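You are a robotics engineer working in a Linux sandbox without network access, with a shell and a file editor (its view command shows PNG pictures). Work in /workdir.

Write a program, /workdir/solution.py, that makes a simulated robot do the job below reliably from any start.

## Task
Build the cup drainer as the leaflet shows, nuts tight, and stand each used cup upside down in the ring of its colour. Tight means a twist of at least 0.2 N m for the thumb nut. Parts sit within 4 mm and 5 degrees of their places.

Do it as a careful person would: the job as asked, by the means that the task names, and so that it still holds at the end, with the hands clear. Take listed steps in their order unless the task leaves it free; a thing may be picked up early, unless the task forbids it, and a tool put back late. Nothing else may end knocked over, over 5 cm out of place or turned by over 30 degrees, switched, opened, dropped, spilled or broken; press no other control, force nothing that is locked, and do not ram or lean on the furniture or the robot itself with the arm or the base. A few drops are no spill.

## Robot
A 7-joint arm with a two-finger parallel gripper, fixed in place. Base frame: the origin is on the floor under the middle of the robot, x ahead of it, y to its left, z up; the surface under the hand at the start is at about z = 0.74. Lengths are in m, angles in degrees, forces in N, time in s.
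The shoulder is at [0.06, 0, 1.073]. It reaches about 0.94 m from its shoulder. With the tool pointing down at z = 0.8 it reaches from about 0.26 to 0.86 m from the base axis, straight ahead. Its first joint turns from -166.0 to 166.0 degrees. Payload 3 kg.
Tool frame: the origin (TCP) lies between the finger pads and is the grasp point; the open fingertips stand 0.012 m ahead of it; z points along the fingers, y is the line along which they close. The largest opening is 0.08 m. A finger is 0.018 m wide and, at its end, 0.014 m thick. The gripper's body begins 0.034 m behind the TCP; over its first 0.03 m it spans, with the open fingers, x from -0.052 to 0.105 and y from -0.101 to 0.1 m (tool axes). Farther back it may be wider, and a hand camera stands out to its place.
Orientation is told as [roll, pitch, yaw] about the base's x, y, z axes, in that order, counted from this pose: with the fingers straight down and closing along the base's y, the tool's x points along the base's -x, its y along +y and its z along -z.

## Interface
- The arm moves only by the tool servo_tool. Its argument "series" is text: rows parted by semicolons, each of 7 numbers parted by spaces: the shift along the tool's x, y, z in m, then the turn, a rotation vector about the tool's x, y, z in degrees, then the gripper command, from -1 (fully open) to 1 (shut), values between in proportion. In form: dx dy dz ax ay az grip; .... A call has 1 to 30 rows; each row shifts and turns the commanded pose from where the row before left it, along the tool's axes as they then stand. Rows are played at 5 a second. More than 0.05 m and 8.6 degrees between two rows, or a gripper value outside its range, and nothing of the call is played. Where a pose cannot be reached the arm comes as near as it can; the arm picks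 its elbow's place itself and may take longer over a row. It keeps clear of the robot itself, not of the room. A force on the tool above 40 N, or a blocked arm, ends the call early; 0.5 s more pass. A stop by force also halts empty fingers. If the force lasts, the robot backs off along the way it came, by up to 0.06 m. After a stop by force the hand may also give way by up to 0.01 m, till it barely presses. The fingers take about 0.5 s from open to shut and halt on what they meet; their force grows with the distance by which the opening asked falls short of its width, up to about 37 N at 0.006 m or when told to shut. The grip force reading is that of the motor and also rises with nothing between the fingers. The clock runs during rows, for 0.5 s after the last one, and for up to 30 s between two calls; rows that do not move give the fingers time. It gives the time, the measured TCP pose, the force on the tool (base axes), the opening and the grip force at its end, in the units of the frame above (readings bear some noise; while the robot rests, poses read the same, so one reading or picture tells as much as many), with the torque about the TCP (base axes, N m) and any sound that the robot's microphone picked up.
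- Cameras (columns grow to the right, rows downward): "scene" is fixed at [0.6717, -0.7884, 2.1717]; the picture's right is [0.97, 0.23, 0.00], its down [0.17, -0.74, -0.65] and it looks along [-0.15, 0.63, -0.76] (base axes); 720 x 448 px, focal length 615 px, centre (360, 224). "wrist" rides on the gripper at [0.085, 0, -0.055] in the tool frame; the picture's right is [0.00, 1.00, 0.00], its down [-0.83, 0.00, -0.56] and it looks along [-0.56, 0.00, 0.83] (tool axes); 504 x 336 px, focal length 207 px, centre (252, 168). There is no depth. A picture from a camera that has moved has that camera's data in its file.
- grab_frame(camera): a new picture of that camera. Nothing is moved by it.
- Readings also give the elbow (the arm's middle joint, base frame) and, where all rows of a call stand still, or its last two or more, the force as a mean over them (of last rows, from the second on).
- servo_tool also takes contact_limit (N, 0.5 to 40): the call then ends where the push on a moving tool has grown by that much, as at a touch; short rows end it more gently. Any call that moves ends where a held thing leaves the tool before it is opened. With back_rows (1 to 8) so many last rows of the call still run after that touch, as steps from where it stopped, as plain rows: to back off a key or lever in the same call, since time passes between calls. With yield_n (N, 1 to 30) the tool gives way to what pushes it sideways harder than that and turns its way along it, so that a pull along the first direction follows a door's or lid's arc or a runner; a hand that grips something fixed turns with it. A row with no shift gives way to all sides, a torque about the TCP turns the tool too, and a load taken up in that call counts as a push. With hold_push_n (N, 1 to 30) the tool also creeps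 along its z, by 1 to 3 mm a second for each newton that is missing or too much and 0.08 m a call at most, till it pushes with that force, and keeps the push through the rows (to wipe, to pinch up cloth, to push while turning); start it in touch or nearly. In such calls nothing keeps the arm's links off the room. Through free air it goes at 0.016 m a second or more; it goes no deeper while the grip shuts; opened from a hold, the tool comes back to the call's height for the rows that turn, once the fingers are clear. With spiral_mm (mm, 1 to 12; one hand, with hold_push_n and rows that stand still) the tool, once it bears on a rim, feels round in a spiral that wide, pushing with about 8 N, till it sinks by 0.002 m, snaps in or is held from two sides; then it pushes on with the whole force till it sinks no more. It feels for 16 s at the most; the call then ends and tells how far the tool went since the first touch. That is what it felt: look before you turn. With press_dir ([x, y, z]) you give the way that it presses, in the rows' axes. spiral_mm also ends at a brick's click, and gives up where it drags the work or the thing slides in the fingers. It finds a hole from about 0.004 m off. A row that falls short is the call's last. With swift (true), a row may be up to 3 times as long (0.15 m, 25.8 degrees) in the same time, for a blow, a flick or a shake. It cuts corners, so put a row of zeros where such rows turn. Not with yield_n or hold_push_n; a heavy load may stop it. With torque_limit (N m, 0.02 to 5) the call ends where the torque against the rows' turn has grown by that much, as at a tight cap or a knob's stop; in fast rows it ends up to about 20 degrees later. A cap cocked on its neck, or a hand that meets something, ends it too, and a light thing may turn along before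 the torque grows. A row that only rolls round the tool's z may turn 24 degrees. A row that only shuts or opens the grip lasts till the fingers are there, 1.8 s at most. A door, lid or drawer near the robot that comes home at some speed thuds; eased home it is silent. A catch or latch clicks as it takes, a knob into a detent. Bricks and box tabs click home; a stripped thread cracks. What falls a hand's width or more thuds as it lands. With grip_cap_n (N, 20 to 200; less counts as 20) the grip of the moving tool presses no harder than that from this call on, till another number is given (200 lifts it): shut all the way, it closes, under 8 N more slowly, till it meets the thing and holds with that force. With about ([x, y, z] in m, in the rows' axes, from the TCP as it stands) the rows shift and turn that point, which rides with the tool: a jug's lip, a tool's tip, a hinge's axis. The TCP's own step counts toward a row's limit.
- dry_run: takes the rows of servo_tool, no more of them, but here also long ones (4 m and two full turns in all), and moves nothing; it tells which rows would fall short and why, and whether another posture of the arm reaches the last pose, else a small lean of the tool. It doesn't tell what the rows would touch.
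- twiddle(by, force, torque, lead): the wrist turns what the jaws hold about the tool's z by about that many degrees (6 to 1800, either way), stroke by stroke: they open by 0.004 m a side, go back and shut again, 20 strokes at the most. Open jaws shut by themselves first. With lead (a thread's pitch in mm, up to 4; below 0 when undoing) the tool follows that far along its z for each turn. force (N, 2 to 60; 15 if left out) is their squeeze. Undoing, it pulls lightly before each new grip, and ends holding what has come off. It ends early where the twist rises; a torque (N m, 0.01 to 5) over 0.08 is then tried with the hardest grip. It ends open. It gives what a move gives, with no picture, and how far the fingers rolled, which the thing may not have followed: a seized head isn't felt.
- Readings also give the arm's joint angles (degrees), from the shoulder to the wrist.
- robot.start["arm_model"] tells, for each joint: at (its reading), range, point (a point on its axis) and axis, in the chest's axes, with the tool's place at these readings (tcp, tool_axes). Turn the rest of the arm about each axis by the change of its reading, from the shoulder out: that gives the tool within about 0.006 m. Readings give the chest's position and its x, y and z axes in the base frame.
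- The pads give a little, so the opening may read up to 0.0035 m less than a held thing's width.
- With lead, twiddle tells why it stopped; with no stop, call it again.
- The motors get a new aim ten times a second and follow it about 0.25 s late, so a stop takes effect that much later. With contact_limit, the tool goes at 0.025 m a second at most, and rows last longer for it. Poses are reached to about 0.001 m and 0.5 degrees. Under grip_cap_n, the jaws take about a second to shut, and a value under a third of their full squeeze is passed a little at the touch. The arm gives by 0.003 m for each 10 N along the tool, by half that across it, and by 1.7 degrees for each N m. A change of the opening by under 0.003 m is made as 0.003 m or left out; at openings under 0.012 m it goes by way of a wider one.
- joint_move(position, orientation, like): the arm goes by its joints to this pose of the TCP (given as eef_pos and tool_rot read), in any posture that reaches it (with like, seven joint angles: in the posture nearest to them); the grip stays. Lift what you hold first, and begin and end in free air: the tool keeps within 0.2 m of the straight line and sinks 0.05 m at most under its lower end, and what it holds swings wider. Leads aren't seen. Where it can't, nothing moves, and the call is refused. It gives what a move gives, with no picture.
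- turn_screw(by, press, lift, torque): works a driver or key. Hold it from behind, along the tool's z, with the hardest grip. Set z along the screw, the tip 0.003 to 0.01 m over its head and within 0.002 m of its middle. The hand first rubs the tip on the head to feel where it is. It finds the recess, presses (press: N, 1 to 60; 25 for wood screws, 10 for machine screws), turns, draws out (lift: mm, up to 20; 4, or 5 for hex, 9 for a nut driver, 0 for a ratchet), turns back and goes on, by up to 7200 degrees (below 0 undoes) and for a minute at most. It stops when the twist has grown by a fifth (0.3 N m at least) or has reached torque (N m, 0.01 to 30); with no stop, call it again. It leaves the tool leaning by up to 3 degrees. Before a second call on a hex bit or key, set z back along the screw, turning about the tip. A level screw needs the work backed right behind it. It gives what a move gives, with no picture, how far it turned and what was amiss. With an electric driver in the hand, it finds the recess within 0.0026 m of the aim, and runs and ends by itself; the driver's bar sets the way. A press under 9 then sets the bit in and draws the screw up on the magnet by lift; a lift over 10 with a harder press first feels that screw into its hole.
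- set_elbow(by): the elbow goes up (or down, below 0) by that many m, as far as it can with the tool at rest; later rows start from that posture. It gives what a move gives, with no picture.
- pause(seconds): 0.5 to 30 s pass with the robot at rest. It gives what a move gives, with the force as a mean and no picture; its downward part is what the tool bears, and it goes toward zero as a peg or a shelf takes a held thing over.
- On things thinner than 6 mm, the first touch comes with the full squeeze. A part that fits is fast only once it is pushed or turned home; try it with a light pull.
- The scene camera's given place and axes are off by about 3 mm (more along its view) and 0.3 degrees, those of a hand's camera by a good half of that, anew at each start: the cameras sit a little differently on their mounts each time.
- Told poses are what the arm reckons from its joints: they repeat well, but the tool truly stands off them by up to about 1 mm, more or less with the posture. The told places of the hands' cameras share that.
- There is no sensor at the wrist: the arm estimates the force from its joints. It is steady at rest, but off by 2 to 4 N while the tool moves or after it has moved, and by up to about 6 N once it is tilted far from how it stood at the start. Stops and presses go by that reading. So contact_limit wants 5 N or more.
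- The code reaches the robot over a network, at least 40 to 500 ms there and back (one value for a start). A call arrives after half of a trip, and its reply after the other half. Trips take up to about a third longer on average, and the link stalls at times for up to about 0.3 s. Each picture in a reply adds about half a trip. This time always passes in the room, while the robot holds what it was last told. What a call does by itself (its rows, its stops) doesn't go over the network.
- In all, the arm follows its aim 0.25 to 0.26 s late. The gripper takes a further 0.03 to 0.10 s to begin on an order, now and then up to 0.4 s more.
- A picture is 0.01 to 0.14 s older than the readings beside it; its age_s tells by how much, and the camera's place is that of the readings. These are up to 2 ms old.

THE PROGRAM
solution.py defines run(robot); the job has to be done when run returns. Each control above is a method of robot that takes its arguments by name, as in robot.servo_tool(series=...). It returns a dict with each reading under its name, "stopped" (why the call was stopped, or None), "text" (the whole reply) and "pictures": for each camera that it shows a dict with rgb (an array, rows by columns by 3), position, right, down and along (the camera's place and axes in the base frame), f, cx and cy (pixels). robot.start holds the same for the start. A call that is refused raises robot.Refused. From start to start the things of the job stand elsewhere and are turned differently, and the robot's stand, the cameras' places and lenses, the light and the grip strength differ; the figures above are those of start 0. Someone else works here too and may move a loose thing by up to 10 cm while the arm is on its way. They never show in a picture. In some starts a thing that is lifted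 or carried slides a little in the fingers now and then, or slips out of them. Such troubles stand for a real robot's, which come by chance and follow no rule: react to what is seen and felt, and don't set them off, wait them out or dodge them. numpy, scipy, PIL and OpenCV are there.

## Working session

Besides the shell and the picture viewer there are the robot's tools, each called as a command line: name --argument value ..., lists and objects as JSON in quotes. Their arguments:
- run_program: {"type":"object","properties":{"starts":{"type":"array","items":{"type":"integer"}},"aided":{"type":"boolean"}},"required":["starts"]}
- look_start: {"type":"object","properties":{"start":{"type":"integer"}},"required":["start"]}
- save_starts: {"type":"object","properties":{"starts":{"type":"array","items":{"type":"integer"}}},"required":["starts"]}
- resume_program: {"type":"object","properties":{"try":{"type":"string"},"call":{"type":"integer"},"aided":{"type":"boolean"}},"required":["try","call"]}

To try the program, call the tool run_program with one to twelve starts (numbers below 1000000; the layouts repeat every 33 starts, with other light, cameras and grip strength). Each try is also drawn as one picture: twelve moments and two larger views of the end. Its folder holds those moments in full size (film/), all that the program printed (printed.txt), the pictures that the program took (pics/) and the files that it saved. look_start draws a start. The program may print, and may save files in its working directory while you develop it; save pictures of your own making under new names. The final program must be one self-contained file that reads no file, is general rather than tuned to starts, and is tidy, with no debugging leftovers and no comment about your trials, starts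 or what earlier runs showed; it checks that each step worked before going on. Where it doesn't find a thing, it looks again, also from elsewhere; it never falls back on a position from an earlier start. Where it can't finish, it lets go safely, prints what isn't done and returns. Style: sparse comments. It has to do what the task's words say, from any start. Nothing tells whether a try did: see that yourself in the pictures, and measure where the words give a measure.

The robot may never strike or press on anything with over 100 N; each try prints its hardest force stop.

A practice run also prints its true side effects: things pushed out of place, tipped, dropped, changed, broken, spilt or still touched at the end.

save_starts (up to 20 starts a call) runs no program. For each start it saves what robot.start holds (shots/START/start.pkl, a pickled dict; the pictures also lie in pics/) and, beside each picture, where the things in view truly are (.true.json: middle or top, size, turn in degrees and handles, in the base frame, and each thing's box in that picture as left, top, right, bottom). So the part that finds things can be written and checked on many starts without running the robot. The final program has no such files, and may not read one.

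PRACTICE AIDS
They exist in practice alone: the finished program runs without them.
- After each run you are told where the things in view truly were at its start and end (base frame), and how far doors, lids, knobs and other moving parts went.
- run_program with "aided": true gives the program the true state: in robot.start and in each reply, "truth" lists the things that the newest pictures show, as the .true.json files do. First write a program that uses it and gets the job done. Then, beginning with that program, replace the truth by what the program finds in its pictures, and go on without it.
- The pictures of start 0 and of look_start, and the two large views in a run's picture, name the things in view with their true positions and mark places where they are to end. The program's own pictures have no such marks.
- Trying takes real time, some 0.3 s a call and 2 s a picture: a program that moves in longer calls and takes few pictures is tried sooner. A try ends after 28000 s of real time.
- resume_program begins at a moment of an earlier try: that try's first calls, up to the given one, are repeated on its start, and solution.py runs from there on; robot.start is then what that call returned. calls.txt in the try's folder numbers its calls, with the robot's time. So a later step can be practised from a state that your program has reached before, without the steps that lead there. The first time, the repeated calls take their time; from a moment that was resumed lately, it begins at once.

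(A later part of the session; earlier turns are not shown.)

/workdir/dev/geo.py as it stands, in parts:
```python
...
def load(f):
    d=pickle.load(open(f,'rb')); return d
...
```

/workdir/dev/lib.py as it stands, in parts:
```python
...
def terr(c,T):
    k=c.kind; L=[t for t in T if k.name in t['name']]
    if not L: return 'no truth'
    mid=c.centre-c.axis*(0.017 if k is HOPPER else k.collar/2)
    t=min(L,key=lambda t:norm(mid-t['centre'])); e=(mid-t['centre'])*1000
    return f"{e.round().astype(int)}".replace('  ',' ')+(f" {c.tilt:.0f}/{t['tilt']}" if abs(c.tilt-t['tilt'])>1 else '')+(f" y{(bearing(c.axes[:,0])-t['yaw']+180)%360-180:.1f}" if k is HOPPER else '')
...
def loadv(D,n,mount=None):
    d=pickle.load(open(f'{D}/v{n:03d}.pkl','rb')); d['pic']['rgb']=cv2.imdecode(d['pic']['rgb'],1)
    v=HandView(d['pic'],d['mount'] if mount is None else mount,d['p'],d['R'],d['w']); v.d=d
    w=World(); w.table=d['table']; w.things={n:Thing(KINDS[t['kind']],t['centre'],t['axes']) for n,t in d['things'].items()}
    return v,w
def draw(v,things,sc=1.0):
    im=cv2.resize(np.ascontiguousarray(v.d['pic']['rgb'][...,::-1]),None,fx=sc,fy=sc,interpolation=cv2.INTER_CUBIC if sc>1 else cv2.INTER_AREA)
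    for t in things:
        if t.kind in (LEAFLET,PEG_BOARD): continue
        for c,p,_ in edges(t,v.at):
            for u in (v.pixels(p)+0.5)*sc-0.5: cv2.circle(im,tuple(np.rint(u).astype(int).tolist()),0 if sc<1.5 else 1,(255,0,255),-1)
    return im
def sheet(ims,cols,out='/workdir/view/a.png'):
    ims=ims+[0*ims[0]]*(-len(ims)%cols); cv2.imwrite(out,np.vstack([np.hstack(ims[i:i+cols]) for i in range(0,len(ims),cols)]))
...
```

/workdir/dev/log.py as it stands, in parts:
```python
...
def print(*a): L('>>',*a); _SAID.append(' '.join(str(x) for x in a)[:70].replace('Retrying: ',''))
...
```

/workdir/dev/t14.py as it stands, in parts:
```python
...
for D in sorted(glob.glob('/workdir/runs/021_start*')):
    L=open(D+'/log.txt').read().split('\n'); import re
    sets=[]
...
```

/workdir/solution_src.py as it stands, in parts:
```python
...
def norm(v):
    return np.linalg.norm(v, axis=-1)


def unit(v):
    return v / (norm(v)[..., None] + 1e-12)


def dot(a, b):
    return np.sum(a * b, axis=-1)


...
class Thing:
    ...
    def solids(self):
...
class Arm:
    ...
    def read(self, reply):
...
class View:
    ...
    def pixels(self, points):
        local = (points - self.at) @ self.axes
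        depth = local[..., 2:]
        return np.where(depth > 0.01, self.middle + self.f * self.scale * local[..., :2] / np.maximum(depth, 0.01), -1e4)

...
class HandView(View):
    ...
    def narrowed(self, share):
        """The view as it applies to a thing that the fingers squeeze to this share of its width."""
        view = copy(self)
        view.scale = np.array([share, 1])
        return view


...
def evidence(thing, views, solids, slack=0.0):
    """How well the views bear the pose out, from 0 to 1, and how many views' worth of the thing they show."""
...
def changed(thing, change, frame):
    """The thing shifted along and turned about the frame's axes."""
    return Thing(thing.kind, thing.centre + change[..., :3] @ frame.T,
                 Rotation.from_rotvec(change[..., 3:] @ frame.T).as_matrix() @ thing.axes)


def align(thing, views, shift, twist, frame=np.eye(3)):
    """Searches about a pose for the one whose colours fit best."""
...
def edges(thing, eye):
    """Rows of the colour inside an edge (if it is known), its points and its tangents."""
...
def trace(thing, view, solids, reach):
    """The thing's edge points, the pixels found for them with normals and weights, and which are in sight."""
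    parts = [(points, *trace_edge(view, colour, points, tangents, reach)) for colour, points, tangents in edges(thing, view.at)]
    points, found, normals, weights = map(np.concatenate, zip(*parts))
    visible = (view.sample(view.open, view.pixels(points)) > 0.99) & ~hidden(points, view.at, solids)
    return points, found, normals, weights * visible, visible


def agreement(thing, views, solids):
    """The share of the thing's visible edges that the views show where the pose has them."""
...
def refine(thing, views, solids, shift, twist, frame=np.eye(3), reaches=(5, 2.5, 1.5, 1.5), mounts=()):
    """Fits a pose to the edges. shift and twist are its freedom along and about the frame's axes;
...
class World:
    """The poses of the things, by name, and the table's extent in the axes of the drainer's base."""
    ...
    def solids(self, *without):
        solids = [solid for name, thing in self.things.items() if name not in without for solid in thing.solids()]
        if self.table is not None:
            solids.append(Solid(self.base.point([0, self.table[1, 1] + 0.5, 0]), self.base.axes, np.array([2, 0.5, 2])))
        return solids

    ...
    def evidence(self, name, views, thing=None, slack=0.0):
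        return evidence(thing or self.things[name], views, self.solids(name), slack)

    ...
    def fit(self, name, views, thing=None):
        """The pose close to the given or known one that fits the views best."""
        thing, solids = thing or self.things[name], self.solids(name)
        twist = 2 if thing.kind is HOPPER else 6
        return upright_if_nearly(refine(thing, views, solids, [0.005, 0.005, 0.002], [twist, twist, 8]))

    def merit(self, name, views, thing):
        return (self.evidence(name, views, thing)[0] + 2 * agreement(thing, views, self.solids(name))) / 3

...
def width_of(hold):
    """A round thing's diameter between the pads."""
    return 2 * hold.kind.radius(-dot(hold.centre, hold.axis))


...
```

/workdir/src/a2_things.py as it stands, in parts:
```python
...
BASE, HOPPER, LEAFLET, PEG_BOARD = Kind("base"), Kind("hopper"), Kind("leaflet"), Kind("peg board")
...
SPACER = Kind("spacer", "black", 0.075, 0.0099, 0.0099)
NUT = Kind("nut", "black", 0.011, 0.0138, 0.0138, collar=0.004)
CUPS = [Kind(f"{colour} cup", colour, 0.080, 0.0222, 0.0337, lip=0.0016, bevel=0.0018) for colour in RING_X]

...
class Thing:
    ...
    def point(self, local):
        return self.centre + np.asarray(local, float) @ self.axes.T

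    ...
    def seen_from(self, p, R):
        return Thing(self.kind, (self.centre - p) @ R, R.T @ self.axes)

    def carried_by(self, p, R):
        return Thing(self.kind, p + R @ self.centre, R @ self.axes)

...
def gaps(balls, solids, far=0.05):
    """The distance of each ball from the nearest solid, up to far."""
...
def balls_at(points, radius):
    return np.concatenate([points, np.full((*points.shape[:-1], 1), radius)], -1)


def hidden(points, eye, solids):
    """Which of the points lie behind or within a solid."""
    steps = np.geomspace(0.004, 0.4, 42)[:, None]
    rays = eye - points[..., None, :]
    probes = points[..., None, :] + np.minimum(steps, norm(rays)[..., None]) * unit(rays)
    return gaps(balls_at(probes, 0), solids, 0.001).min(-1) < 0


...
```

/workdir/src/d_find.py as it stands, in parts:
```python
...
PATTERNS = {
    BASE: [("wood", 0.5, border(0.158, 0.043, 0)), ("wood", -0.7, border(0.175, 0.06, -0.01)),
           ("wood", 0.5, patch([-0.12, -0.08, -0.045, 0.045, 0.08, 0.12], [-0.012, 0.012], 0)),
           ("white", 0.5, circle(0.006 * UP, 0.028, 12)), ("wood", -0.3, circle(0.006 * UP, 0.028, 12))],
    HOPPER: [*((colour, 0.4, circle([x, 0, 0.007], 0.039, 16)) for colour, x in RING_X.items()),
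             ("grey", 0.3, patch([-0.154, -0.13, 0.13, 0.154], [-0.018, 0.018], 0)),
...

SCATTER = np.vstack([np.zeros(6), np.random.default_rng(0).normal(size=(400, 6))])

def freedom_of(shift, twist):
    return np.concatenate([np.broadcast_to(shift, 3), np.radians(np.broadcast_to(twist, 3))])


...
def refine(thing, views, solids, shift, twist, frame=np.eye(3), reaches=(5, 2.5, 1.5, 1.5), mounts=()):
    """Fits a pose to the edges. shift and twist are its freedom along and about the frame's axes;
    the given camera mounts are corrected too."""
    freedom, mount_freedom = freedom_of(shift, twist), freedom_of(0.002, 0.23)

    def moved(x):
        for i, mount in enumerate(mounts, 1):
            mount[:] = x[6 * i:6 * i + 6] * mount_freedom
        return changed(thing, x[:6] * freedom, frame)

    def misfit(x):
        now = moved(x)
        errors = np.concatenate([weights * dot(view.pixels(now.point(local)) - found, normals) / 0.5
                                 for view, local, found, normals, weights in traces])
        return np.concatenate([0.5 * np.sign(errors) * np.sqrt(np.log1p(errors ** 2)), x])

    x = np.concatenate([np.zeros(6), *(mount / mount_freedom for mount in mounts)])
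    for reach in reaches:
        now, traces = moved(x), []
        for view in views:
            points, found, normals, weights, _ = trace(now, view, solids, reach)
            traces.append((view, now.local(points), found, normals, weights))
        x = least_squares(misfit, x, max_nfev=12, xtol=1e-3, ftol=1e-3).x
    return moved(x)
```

```bash
cd /workdir; python - <<'E'
p='src/a2_things.py'; s=open(p).read()
s=s.replace('''    """Which of the points lie behind or within a solid."""
    steps = np.geomspace(0.004, 0.4, 42)[:, None]
    rays = eye - points[..., None, :]
    probes = points[..., None, :] + np.minimum(steps, norm(rays)[..., None]) * unit(rays)
    return gaps(balls_at(probes, 0), solids, 0.001).min(-1) < 0
''','''    """Which of the points lie within a solid, behind it or nearly so."""
    rays = eye - points[..., None, :]
    steps = np.minimum(np.geomspace(0.004, 0.4, 42)[:, None], norm(rays)[..., None])
    probes = np.concatenate([points[..., None, :] + steps * unit(rays), np.minimum(0.05 * steps, 0.004)], -1)
    return gaps(probes, solids, 0.001).min(-1) < 0
''')
open(p,'w').write(s)
p='src/d_find.py'; s=open(p).read()
s=s.replace('''    the given camera mounts are corrected too."""
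    freedom, mount_freedom = freedom_of(shift, twist), freedom_of(0.002, 0.23)
''','''    the given camera mounts are corrected too, and a round thing's outline may seem swollen by blur."""
    freedom, mount_freedom = freedom_of(shift, twist), freedom_of(0.002, 0.23)
    swell = 0 if thing.kind in PATTERNS else SWELL
''')
s=s.replace("errors = np.concatenate([weights * dot(view.pixels(now.point(local)) - found, normals) / 0.5","errors = np.concatenate([weights * (dot(view.pixels(now.point(local)) - found, normals) + swell * x[-1]) / 0.5")
s=s.replace("*(mount / mount_freedom for mount in mounts)])","*(mount / mount_freedom for mount in mounts), [0]])")
s=s.replace("SCATTER = np.vstack","SWELL = 0.8\nSCATTER = np.vstack")
open(p,'w').write(s)
E
cat > dev/t19.py <<'E'
exec(open('/workdir/dev/lib.py').read())
SEQ=[]
for D in sorted(sum([glob.glob('/workdir/runs/'+g) for g in sys.argv[1].split(',')],[])):
    cur=None
    for f in sorted(glob.glob(D+'/v*.pkl'))[:125]:
        d=pickle.load(open(f,'rb'))
        if d['by']=='watch_hold' and d['truth']:
            if cur is None: cur=[]; SEQ.append(cur)
            cur.append((D,int(f[-7:-4])))
        else: cur=None
DATA=[[loadv(*a) for a in seq[:4]] for seq in SEQ]; print(len(DATA))
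def err(t,T):
    L=[x for x in T if t.kind.name in x['name']]
    if not L: return None
    mid=t.centre-t.axis*(0.017 if t.kind is HOPPER else t.kind.collar/2); x=min(L,key=lambda x:norm(mid-x['centre']))
    tl=min(t.tilt,180-t.tilt) if t.kind is SPACER else t.tilt; tt=min(x['tilt'],180-x['tilt']) if t.kind is SPACER else x['tilt']
    return mid-x['centre'],tl-tt
def trial(label,fit):
    res={}
    for seq,ids in zip(DATA,SEQ):
        v,w=seq[0]; n=v.d['held']; hold=w.things[n].seen_from(v.d['p'],v.d['R']); first=hold
        for (v,w),id_ in zip(seq,ids):
            if v.d['w']<0.01: break
            p,R=v.d['p'],v.d['R']; w.things[n]=hold.carried_by(p,R); share=min(1,v.d['w']/width_of(hold)) if hold.kind in CUPS else 1
            t=fit(w,n,v.narrowed(share),R); hold=t.seen_from(p,R); e=err(t,v.d['truth'])
            if e: res.setdefault(n.split()[-1],[]).append([*(e[0]@R*1e3),e[1]])
    print(label,*[f"| {k[:3]} {len(r)} rms{np.sqrt(np.mean(np.square(r),0)).round(1)} max{np.abs(r).max(0).round(0)}" for k,r in res.items() if k!='hopper'],flush=True)
    return res
if __name__=='__main__' and len(sys.argv)>2:
    trial('none',lambda w,n,v,R:w.things[n])
    for SWELL in (0,0.8,2): trial(SWELL,World.fit_in_hand)
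E
python dev/t19.py '022*,020*' 1
```

```text
0
none
0
0.8
2
```

```bash
cd /workdir; python - <<'E'
import pickle,glob,collections
print(collections.Counter(pickle.load(open(f,'rb'))['by'] for f in glob.glob('/workdir/runs/022_start3/v*.pkl')))
print([pickle.load(open(f,'rb'))['held'] for f in sorted(glob.glob('/workdir/runs/022_start3/v*.pkl'))[:12]])
E
sed -i "s/if d\['by'\]=='watch_hold' and d\['truth'\]/if d['held'] and d['truth']/" dev/t19.py; python dev/t19.py '022*,020*' 1
```

```text
Counter({'new': 104})
[None, None, None, None, None, None, None, 'beaker', 'beaker', None, None, None]
37
none | bea 10 rms[0.8 0.6 0.8 0.2] max[1. 1. 1. 0.] | spa 24 rms[0.6 0.6 0.8 0.3] max[2. 1. 2. 1.] | nut 10 rms[0.8 0.4 0.5 0.2] max[1. 1. 1. 1.] | cup 24 rms[1.2 0.6 2.2 1.6] max[3. 1. 5. 4.]
0 | bea 10 rms[0.8 0.6 0.8 0.6] max[2. 1. 2. 1.] | spa 24 rms[1.2 0.5 1.3 0.6] max[3. 1. 2. 1.] | nut 10 rms[0.9 0.5 0.6 2.2] max[1. 1. 1. 4.] | cup 24 rms[2.2 1.1 1.  3.9] max[ 6.  2.  3. 12.]
0.8 | bea 10 rms[1.  0.6 0.8 0.6] max[2. 1. 2. 1.] | spa 24 rms[0.7 0.5 0.9 0.4] max[2. 1. 2. 1.] | nut 10 rms[0.8 0.5 0.4 1.9] max[1. 1. 1. 4.] | cup 24 rms[1.1 1.1 1.5 1.9] max[2. 2. 5. 4.]
2 | bea 10 rms[1.1 0.6 1.  0.6] max[3. 1. 2. 1.] | spa 24 rms[0.7 0.5 0.8 0.4] max[2. 1. 2. 1.] | nut 10 rms[0.6 0.3 0.4 2.1] max[1. 1. 1. 5.] | cup 24 rms[2.1 0.9 1.4 3.2] max[6. 2. 4. 9.]
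```

```bash
cd /workdir; cat > dev/t20.py <<'E'
exec(open('/workdir/dev/t19.py').read())
def mk(delta,s1=0.002,t1=5):
    def fit(w,n,v,R):
        t=w.things[n]
        near,far=(refine(st,[v],[],[s1,0.001,s1],[1.5,t1,1.5],R) for st in (t,align(t,[v],[0.004,0.0003,0.004],[1,12,1],R)))
        m=[w.merit(n,[v],x) for x in (t,near,far)]
        if VERB and t.kind in CUPS:
            print(n[:5],np.round(m,2),*[(np.r_[err(x,v.d['truth'])[0]@R*1e3,err(x,v.d['truth'])[1]]).round(0).astype(int) for x in (t,near,far)])
        k=np.argmax([m[0],m[1]-delta,(m[2]-delta-0.15) if m[2]>0.55 else 0]); return (t,near,far)[k]
    return fit
VERB=1; trial('d0.15',mk(0.15)); VERB=0
trial('d0.08',mk(0.08)); trial('tight',mk(0.0,0.001,2))
for k in CUPS:
    for a,b in (('foot',0.0216),('lip',0.0019),('bevel',0.0006)): object.__setattr__(k,a,b)
trial('cal d0',mk(0)); trial('cal d0.15',mk(0.15))
E
python dev/t20.py '022*,020*'
```

```text
37
teal  [0.61 0.77 0.7 ] [ 1  0 -2  0] [ 2  0 -1  1] [1 0 0 4]
teal  [0.88 0.9  0.9 ] [2 0 1 1] [2 0 1 1] [1 0 1 1]
teal  [0.41 0.59 0.61] [ 2  0 -2  0] [ 1  0 -1  3] [-7  0  2  4]
teal  [0.46 0.49 0.57] [ 2  1 -1  2] [ 1  1 -1  1] [ 1  1  5 -1]
teal  [0.46 0.58 0.6 ] [1 0 1 3] [ 0 -1  0  1] [-8  0  4  1]
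teal  [0.52 0.57 0.59] [ 1  0  0 -1] [ 1  0  0 -1] [-1  0  0 -1]
teal  [0.53 0.63 0.68] [ 1  0  1 -3] [ 0  0  0 -3] [-5  0  2 -6]
green [0.55 0.55 0.56] [1 0 1 0] [ 1 -1  1  3] [ 1 -1  1  5]
green [0.65 0.67 0.66] [1 0 0 0] [ 1 -1  1  4] [0 0 1 3]
green [0.35 0.63 0.63] [ 2  1 -2  1] [1 1 0 4] [ 2  1  0 -1]
green [0.48 0.48 0.57] [ 1  1 -1  1] [ 1  1 -1  0] [1 1 4 2]
green [0.49 0.6  0.59] [1 0 1 4] [ 0 -1  0  2] [-7  0  3  4]
green [0.58 0.7  0.73] [ 1 -1 -1 -1] [ 0 -1 -1  0] [-2 -1  0 -4]
green [0.5  0.63 0.67] [ 1  0 -1 -2] [0 0 0 0] [-2  0  1 -1]
orang [0.41 0.48 0.43] [ 0  0 -1  0] [ 1 -2 -1  2] [ 1  2 -1  7]
orang [0.52 0.55 0.61] [ 1 -1 -1  0] [ 2 -2  0  2] [ 0 -2  3  9]
orang [0.35 0.61 0.6 ] [ 1  1 -1  1] [ 2  1 -1 -1] [ 2  1 -1  1]
orang [0.45 0.47 0.59] [ 1  1 -2  2] [ 1  2 -1  1] [ 1  1  5 -1]
orang [0.53 0.58 0.67] [ 1  1  0 -2] [ 0  1  1 -2] [-4  1  2 -6]
orang [0.28 0.36 0.61] [ 0  0 -5  1] [ 0  0 -5 -1] [-2  0  1  0]
orang [0.54 0.51 0.52] [-2  0  1  0] [-3  0  1  1] [-4 -1  2 -2]
orang [0.46 0.54 0.48] [-1  0  1  3] [-1  0  2  3] [-5  0  2  9]
teal  [0.51 0.53 0.62] [ 2 -1 -1  0] [ 1  0 -1  1] [-2  0  3  2]
teal  [0.65 0.67 0.67] [1 1 0 0] [1 1 0 0] [-3  1  3  0]
d0.15 | bea 10 rms[0.8 0.6 0.7 0.3] max[1. 1. 1. 1.] | spa 24 rms[0.6 0.6 0.8 0.3] max[2. 1. 2. 1.] | nut 10 rms[0.8 0.4 0.5 0.6] max[1. 1. 1. 1.] | cup 24 rms[1.3 0.7 0.8 2. ] max[2. 1. 2. 4.]
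d0.08 | bea 10 rms[0.8 0.6 0.7 0.3] max[1. 1. 1. 1.] | spa 24 rms[0.6 0.6 0.9 0.2] max[2. 1. 2. 0.] | nut 10 rms[0.8 0.5 0.4 2.1] max[1. 1. 1. 5.] | cup 24 rms[1.2 0.8 0.7 1.6] max[2. 1. 2. 4.]
tight | bea 10 rms[0.9 0.6 0.8 0.5] max[2. 1. 2. 1.] | spa 24 rms[0.6 0.5 0.9 0.4] max[2. 1. 2. 1.] | nut 10 rms[0.6 0.3 0.3 0.6] max[1. 1. 0. 1.] | cup 24 rms[1.7 1.1 1.3 2.9] max[ 4.  2.  5. 11.]
cal d0 | bea 10 rms[1.  0.6 0.8 0.6] max[2. 1. 2. 1.] | spa 24 rms[0.7 0.5 0.9 0.4] max[2. 1. 2. 1.] | nut 10 rms[0.8 0.5 0.4 1.9] max[1. 1. 1. 4.] | cup 24 rms[1.3 1.  0.9 1.5] max[3. 2. 2. 3.]
cal d0.15 | bea 10 rms[0.8 0.6 0.7 0.3] max[1. 1. 1. 1.] | spa 24 rms[0.6 0.6 0.8 0.3] max[2. 1. 2. 1.] | nut 10 rms[0.8 0.4 0.5 0.6] max[1. 1. 1. 1.] | cup 24 rms[1.1 0.7 0.7 1.6] max[2. 1. 1. 4.]
```

```bash
cd /workdir; sed -i 's/0.080, 0.0222, 0.0337, lip=0.0016, bevel=0.0018)/0.080, 0.0216, 0.0337, lip=0.0019, bevel=0.0006)/' src/a2_things.py; python - <<'E'
exec(open('/workdir/dev/lib.py').read())
ims=[]
for n in (64,66,59,61,82,71):
    v,w=loadv('/workdir/runs/022_start3',n); k='teal cup' if n<69 else 'green cup'; t=w.things[k]
    sh=min(1,v.d['w']/width_of(t.seen_from(v.d['p'],v.d['R']))) if v.d['held'] else 1
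    im=draw(v.narrowed(sh),[t],2.2)[100:640,300:810]; ims.append(im)
sheet(ims,3)
E
```

```text
(no output)
```

View /workdir/view/a.png

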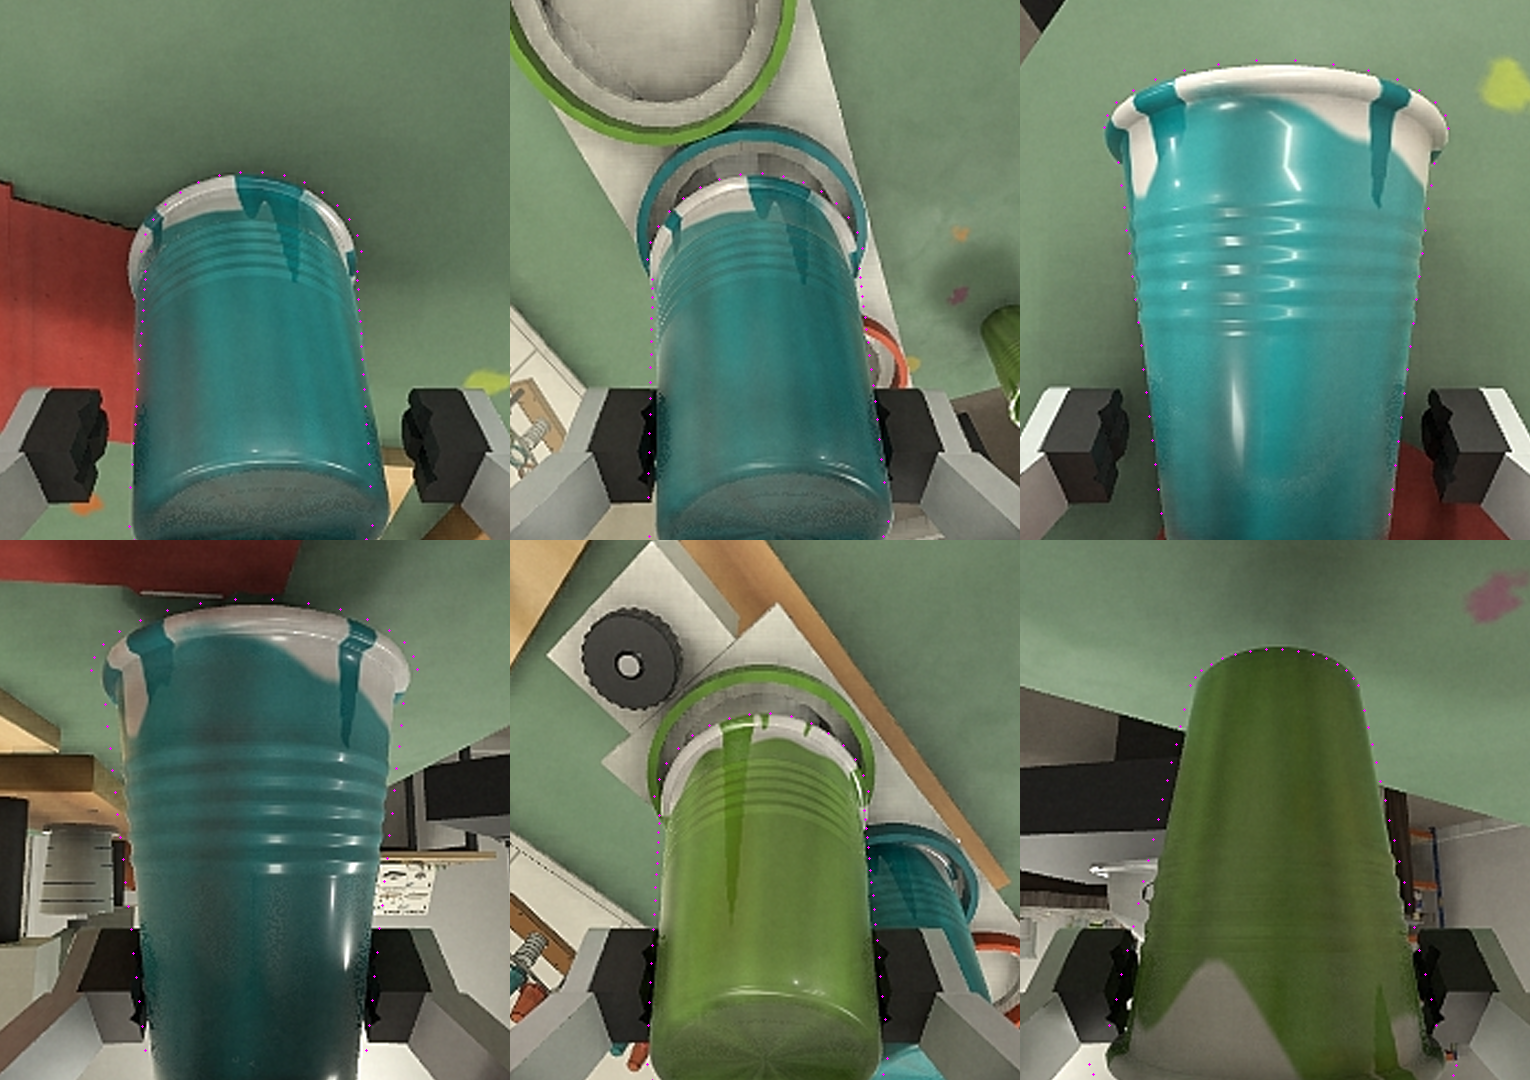

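```bash
cd /workdir; cat > dev/t13.py <<'E'
exec(open('/workdir/dev/lib.py').read())
import re
from scipy.optimize import minimize
SETS=[]
for D in ('/workdir/runs/022_start3',):
    ns=[int(m) for m in re.findall(r'  watch v(\d+)',open(D+'/log.txt').read())]
    for a,b in zip(ns[::2],ns[1::2]):
        if a>50:
            (va,_),(vb,w),(vc,_)=loadv(D,a),loadv(D,b),loadv(D,a-1)
            n=min((k for k in w.things if 'cup' in k),key=lambda k:norm(w.things[k].centre-vb.d['p']))
            SETS.append([[vc,va,vb] if w.evidence(n,[vc])[0]>0.5 else [va,vb],w.solids(n),w.things[n]])
print([len(s[0]) for s in SETS]); SWELL=0
def setk(x):
    for k in CUPS:
        for a,b in zip(('foot','top','lip','bevel','height'),x): object.__setattr__(k,a,b/1000)
x=np.array([21.3,33.2,2.1,1.6,80.0])
for it in range(7):
    setk(x); TR=[]
    for s in SETS:
        s[2]=refine(s[2],s[0],s[1],[0.003,0.003,0.002],[4,4,4],reaches=(3,2)); TR.append([trace(s[2],v,s[1],3 if it<3 else 2) for v in s[0]])
    print(x.round(2),np.mean([agreement(s[2],s[0],s[1]) for s in SETS]).round(3),flush=True)
    def mis(y):
        setk(x+y[:5]); out=[y[:5]*[1,1,1,1,2],y[5:]*0.3]
        for i,(s,tr) in enumerate(zip(SETS,TR)):
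            t=changed(s[2],y[5+6*i:11+6*i]*freedom_of(0.001,1),np.eye(3))
            for v,(pts,found,nor,wt,_) in zip(s[0],tr):
                P=np.concatenate([e[1] for e in edges(t,v.at)])
                if len(P)!=len(pts): P=pts
                e=wt*dot(v.pixels(P)-found,nor)/0.7; out.append(np.sign(e)*np.sqrt(np.log1p(e**2)))
        return np.concatenate(out)
    y=least_squares(mis,np.zeros(5+6*len(SETS)),max_nfev=6).x; x=x+y[:5]
    for i,s in enumerate(SETS): s[2]=changed(s[2],y[5+6*i:11+6*i]*freedom_of(0.001,1),np.eye(3))
print([terr(s[2],s[0][-1].d['truth']) for s in SETS])
E
time python dev/t13.py
```

```text
[3, 3, 3, 3, 3, 3, 3, 3, 3]
[21.3 33.2  2.1  1.6 80. ] 0.695
[21.8  32.99  2.4   0.57 79.96] 0.732
[21.85 32.99  2.68  0.6  79.96] 0.736
[21.89 33.06  2.69  0.69 80.  ] 0.737
[21.85 33.23  2.65  0.76 80.06] 0.735
[21.85 33.24  2.64  0.75 80.06] 0.735
[21.85 33.28  2.64  0.77 80.07] 0.733
['[1 0 0]', '[1 0 1] 85/83', '[ 0 0 -1] 176/177', '[ 1 0 -1]', '[0 0 0] 80/78', '[-1 -1 0] 176/177', '[ 1 1 -1]', '[ 0 -1 -4] 81/78', '[-2 0 -4] 178/176']
real	0m20.669s
user	0m24.311s
sys	0m0.328s
```

```bash
cd /workdir; sed -i 's/0.080, 0.0216, 0.0337, lip=0.0019, bevel=0.0006)/0.080, 0.0218, 0.0331, lip=0.0026, bevel=0.0007)/' src/a2_things.py; grep -rli "crack" runs/*/printed.txt runs/*/log.txt 2>/dev/null | head; for f in $(grep -rli "crack" runs/*/printed.txt runs/*/log.txt | head -4); do echo $f; grep -i -B3 -A2 -m1 crack $f | cut -c1-220; done; cat dev/x5.py | head -50
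```

```text
runs/019_start0/log.txt
runs/019_start29/log.txt
runs/019_start9/log.txt
runs/020_start13/log.txt
runs/019_start0/log.txt
  TEXT servo_tool joints allow a turn about the tool's z of: [180.0, -210.0]
  TEXT servo_tool joints allow a turn about the tool's z of: [180.0, -210.0]
  TEXT servo_tool joints allow a turn about the tool's z of: [180.0, -210.0]
  TEXT servo_tool heard: crack
  TEXT servo_tool joints allow a turn about the tool's z of: [180.0, -210.0]
  TEXT servo_tool joints allow a turn about the tool's z of: [180.0, -210.0]
runs/019_start29/log.txt
  TEXT servo_tool joints allow a turn about the tool's z of: [180.0, -200.0]
  TEXT servo_tool joints allow a turn about the tool's z of: [180.0, -200.0]
  TEXT servo_tool joints allow a turn about the tool's z of: [180.0, -200.0]
  TEXT servo_tool heard: crack
  TEXT servo_tool joints allow a turn about the tool's z of: [180.0, -200.0]
  TEXT servo_tool joints allow a turn about the tool's z of: [180.0, -200.0]
runs/019_start9/log.txt
  TEXT servo_tool joints allow a turn about the tool's z of: [170.0, -230.0]
  TEXT servo_tool joints allow a turn about the tool's z of: [170.0, -230.0]
  TEXT servo_tool joints allow a turn about the tool's z of: [170.0, -230.0]
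  TEXT servo_tool heard: crack
  TEXT servo_tool joints allow a turn about the tool's z of: [170.0, -230.0]
  TEXT servo_tool joints allow a turn about the tool's z of: [170.0, -230.0]
runs/020_start13/log.txt
  watch v16 0.40/1.0 (-0.1 -1.6 5.5)
G orange lean0 8 60.2/16.5 60.2/16.5 60.2/16.8 60.2/16.6 60.2/16.8 60.2/17.6 (-0.1 -1.6 -24.5)
  watch v18 0.40/0.9 (-0.0 -3.3 7.0)
  TEXT servo_tool heard: crack
G orange lean0 10 60.0/21.0 58.3/17.3 58.3/17.7 58.3/17.6 58.3/17.5 58.3/18.2 (-3.0 -2.3 -24.0) 0/2
  watch v20 0.66/1.0 (0.9 0.1 0.4)
def _exp(job):
    job.survey(); arm=job.arm
    for i,kind in enumerate(CUPS):
        n=kind.name
        for tries in range(3):
            try:
                H=holds_of(kind); acc=job.planner.access(job.world.things[n][None],H,job.world.solids(n))[0]
                lean=angle(H.poses.axis,-UP)
                h=np.argmin(acc.cost+H.costs+np.abs(lean-[0,30,30][i])/5); a=acc[h]
                arm.jaws(0.08); job.travel(a.p-BACK_OFF*a.R[:,2]+HOVER*UP,a.R,a.q); job.watch(n)
                p,R=job.grasp_pose(n,H.poses[h],a.R); job.move(p-BACK_OFF*R[:,2],R); job.move(p); job.watch(n)
                break
            except Trouble as e: L('T',e)
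        else: continue
        D=2*kind.radius(0.025)
        for d in (3,5,6.5,5,8,10):
            out=[]
            def rd(): out.append(f"{arm.width*1e3:.1f}/{arm.reply['gripper_force']}")
            job.watch(n); p,R=job.grasp_pose(n,H.poses[h],R); job.move(p,R)
            arm.jaws(D-d/1e3); rd(); arm.wait(); rd(); arm.wait(3); rd()
            s=arm.line(p+0.03*UP); rd(); job.look(); rd()
            e=_terr(job.world.things[n]); arm.line(p,contact_limit=6); rd(); arm.jaws(0.08); arm.wait()
            L('G',kind.colour,f'lean{lean[h]:.0f}',d,*out,e)
        job.back_off()
Job.build=_exp
```

```bash
cd /workdir; for f in runs/020_start*/log.txt; do echo $f; grep "^G\|crack" $f | awk '{print $2,$3,$4,$5,$6,$8}' | tr '\n' ';' | sed 's/orange/o/g;s/teal/t/g;s/green/g/g;s/lean//g' | cut -c1-620; echo; done; for s in 0 29 9; do grep -v "joints allow" runs/019_start$s/log.txt | grep -B2 -A1 -m1 crack | cut -c1-150; done
```

```text
runs/020_start0/log.txt
o 0 3 61.6/5.5 61.6/5.0 61.6/5.1;o 0 5 59.9/12.3 59.9/12.1 59.9/12.0;o 0 6.5 59.1/15.8 59.1/15.8 59.1/16.0;o 0 5 59.9/11.8 59.6/11.9 59.6/11.7;o 0 8 58.0/18.0 58.0/17.7 58.0/17.6;o 0 10 56.6/18.5 56.6/18.4 56.6/18.3;t 30 3 60.8/7.6 60.8/7.4 60.8/7.7;t 30 5 59.9/12.5 59.9/12.1 59.9/12.8;t 30 6.5 59.1/16.1 59.1/15.8 59.1/15.8;t 30 5 59.6/12.4 59.6/12.9 59.6/11.8;t 30 8 58.0/19.3 57.7/18.5 57.7/18.0;t 30 10 56.6/21.6 56.0/19.6 56.0/19.3;g 30 3 61.6/5.4 61.6/4.9 61.6/5.9;g 30 5 59.9/11.2 59.9/11.8 59.9/11.6;g 30 6.5 58.2/11.8 58.2/11.5 58.2/11.8;g 30 5 59.6/6.5 59.6/5.4 59.6/5.7;g 30 8 57.1/11.4 57.1/12.1 57.1/11.4;g

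runs/020_start13/log.txt
o 0 3 61.9/5.0 61.9/5.5 61.9/5.3;o 0 5 61.0/10.0 61.0/9.6 61.0/9.7;o 0 6.5 60.5/13.8 60.5/13.8 60.5/13.4;o 0 5 61.2/10.5 61.2/11.1 61.2/11.2;o 0 8 60.2/16.5 60.2/16.5 60.2/16.6;servo_tool heard: crack   ;o 0 10 60.0/21.0 58.3/17.3 58.3/17.6;t 30 3 61.9/5.7 61.9/5.7 61.9/5.7;t 30 5 60.7/10.0 60.7/10.3 60.7/9.5;t 30 6.5 60.2/13.0 60.2/12.8 60.2/13.7;t 30 5 60.5/9.6 60.5/10.7 60.5/10.7;t 30 8 59.5/15.9 59.3/16.0 59.3/15.9;t 30 10 58.3/16.4 58.3/16.3 58.3/17.1;g 30 3 61.7/4.8 61.7/5.0 61.4/4.3;g 30 5 60.5/9.4 60.2/9.5 60.2/9.5;g 30 6.5 59.5/10.1 59.5/10.3 59.5/9.9;g 30 5 60.2/9.9 60.2/9.3 60.2/8.5;g 30 8 59.0/14.3 59

runs/020_start2/log.txt
o 0 3 61.3/5.2 61.3/5.8 61.3/6.1;o 0 5 60.5/8.4 60.5/8.4 60.5/8.8;o 0 6.5 59.7/13.3 59.7/13.2 59.5/12.8;o 0 5 60.3/9.9 60.3/9.0 60.3/9.6;o 0 8 59.2/12.9 59.4/14.1 59.2/13.1;o 0 10 57.8/18.8 57.4/18.4 57.4/19.0;t 30 3 61.6/5.5 61.6/4.9 61.6/4.2;t 30 5 60.5/9.3 60.5/8.8 60.5/9.0;t 30 6.5 59.5/13.3 59.5/14.2 59.5/13.8;t 30 5 60.0/8.7 60.0/8.6 60.0/8.7;t 30 8 57.9/12.3 58.1/12.5 58.1/12.7;t 30 10 56.3/12.3 56.6/13.0 56.6/13.0;g 30 3 61.4/5.4 61.4/5.4 61.4/5.7;g 30 5 60.6/9.4 60.6/9.2 60.5/9.1;g 30 6.5 59.4/11.2 59.4/10.5 59.4/10.9;g 30 5 60.2/6.5 60.2/6.8 60.2/6.9;g 30 8 58.1/15.6 57.8/12.0 57.8/11.9;g 30 10 56.3/11.

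runs/020_start20/log.txt
o 0 3 61.5/5.3 61.5/5.5 61.5/5.7;o 0 5 60.5/9.9 60.5/9.9 60.5/9.4;o 0 6.5 59.8/13.0 59.8/13.1 59.8/13.1;o 0 5 60.5/9.7 60.5/9.1 60.5/9.4;o 0 8 58.8/13.6 58.8/13.3 58.8/13.8;o 0 10 57.5/19.6 57.5/19.1 57.1/19.3;t 30 3 60.9/9.5 61.5/5.7 61.5/6.8;t 30 5 60.5/10.1 60.5/10.1 60.5/10.4;t 30 6.5 59.5/15.0 59.5/14.9 59.5/14.2;t 30 5 60.2/10.7 60.2/10.7 60.2/10.4;t 30 8 58.5/13.0 58.5/13.8 58.1/14.7;t 30 10 56.8/19.0 57.1/14.8 57.1/14.7;g 30 3 61.5/5.0 61.5/4.9 59.8/5.2;g 30 5 60.2/8.3 60.2/7.9 59.5/7.3;g 30 6.5 59.2/10.9 59.2/10.8 59.2/11.0;g 30 5 59.8/7.1 59.8/7.7 59.8/7.9;g 30 8 58.5/13.8 58.5/13.2 58.5/13.5;g 30 10 56

runs/020_start29/log.txt
o 0 3 61.4/2.7 61.4/2.6 61.4/2.0;o 0 5 59.9/6.6 59.9/6.4 59.9/6.5;o 0 6.5 59.2/9.2 59.2/8.9 59.2/9.2;o 0 5 59.6/6.8 59.6/5.9 59.6/6.3;o 0 8 58.5/11.2 58.5/11.7 58.5/11.6;o 0 10 56.2/11.2 56.2/11.5 56.2/11.3;t 30 3 61.4/4.5 61.4/5.2 61.4/4.8;t 30 5 60.7/7.5 60.7/8.3 60.7/7.4;t 30 6.5 59.6/12.1 59.6/12.3 59.6/12.1;t 30 5 60.3/8.1 60.3/8.6 60.3/8.7;t 30 8 59.2/14.3 59.2/12.0 59.2/12.6;t 30 10 57.0/11.5 57.0/11.7 57.0/12.6;g 30 3 62.2/6.8 62.2/6.6 62.2/6.3;g 30 5 61.1/10.7 61.1/11.1 61.1/10.5;g 30 6.5 60.3/13.0 60.3/13.2 60.3/12.7;g 30 5 60.7/9.5 60.7/9.2 60.7/10.0;g 30 8 59.6/13.7 59.6/13.4 59.6/13.4;g 30 10 58.1/18

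runs/020_start9/log.txt
o 0 3 61.5/6.1 61.5/5.9 61.5/5.9;o 0 5 60.9/8.9 60.9/9.0 60.9/9.1;o 0 6.5 59.8/13.2 59.8/12.5 59.8/13.0;o 0 5 60.5/10.0 60.5/9.6 60.5/9.3;o 0 8 59.2/16.5 59.5/14.4 59.5/14.0;o 0 10 57.5/14.5 57.5/14.4 57.5/14.1;t 30 3 60.9/5.2 61.2/2.6 61.2/3.8;t 30 5 60.2/8.0 60.2/8.1 60.2/7.5;t 30 6.5 59.5/12.3 59.2/12.4 59.2/12.8;t 30 5 60.2/7.1 60.2/7.0 60.2/7.6;t 30 8 59.2/12.9 59.2/13.2 59.2/13.0;t 30 10 57.5/14.0 57.5/14.3 57.5/13.8;g 30 3 61.5/4.0 61.5/3.7 61.5/2.8;g 30 5 60.2/7.7 60.2/7.5 60.2/7.5;g 30 6.5 59.2/13.1 59.5/10.0 59.5/10.4;g 30 5 60.2/7.0 59.8/7.6 59.8/7.3;g 30 8 58.8/13.0 58.8/12.8 58.8/12.3;g 30 10 57.5/14

>> [(61.9, 0.0)] (63.0 -65.8 1.0)
  STOP servo_tool stopped in row 1: the held thing left the tool; the commanded pose is now the measured one
  TEXT servo_tool heard: crack
>> t ('pos', 63, 59) [(63.0, 0.7), (59.1, 2.1)]
 find first nut True 0.95/5.0 (0.8 -0.3 0.0)
 find second nut True 0.79/6.0 (0.2 -0.6 0.1)
  TEXT servo_tool heard: crack
>> o ('cap', 20, 0) [(54.8, 18.0), (52.5, 17.7)]
>> t ('cap', 20, 20) [(57.8, 16.3), (57.8, 16.5)]
>> [(57.8, 16.5), (57.8, 16.1)] (0.3 -0.2 -19.0)
  TEXT servo_tool heard: crack
>> g ('cap', 200, 0) [(56.1, 21.6), (55.4, 19.7)]
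```

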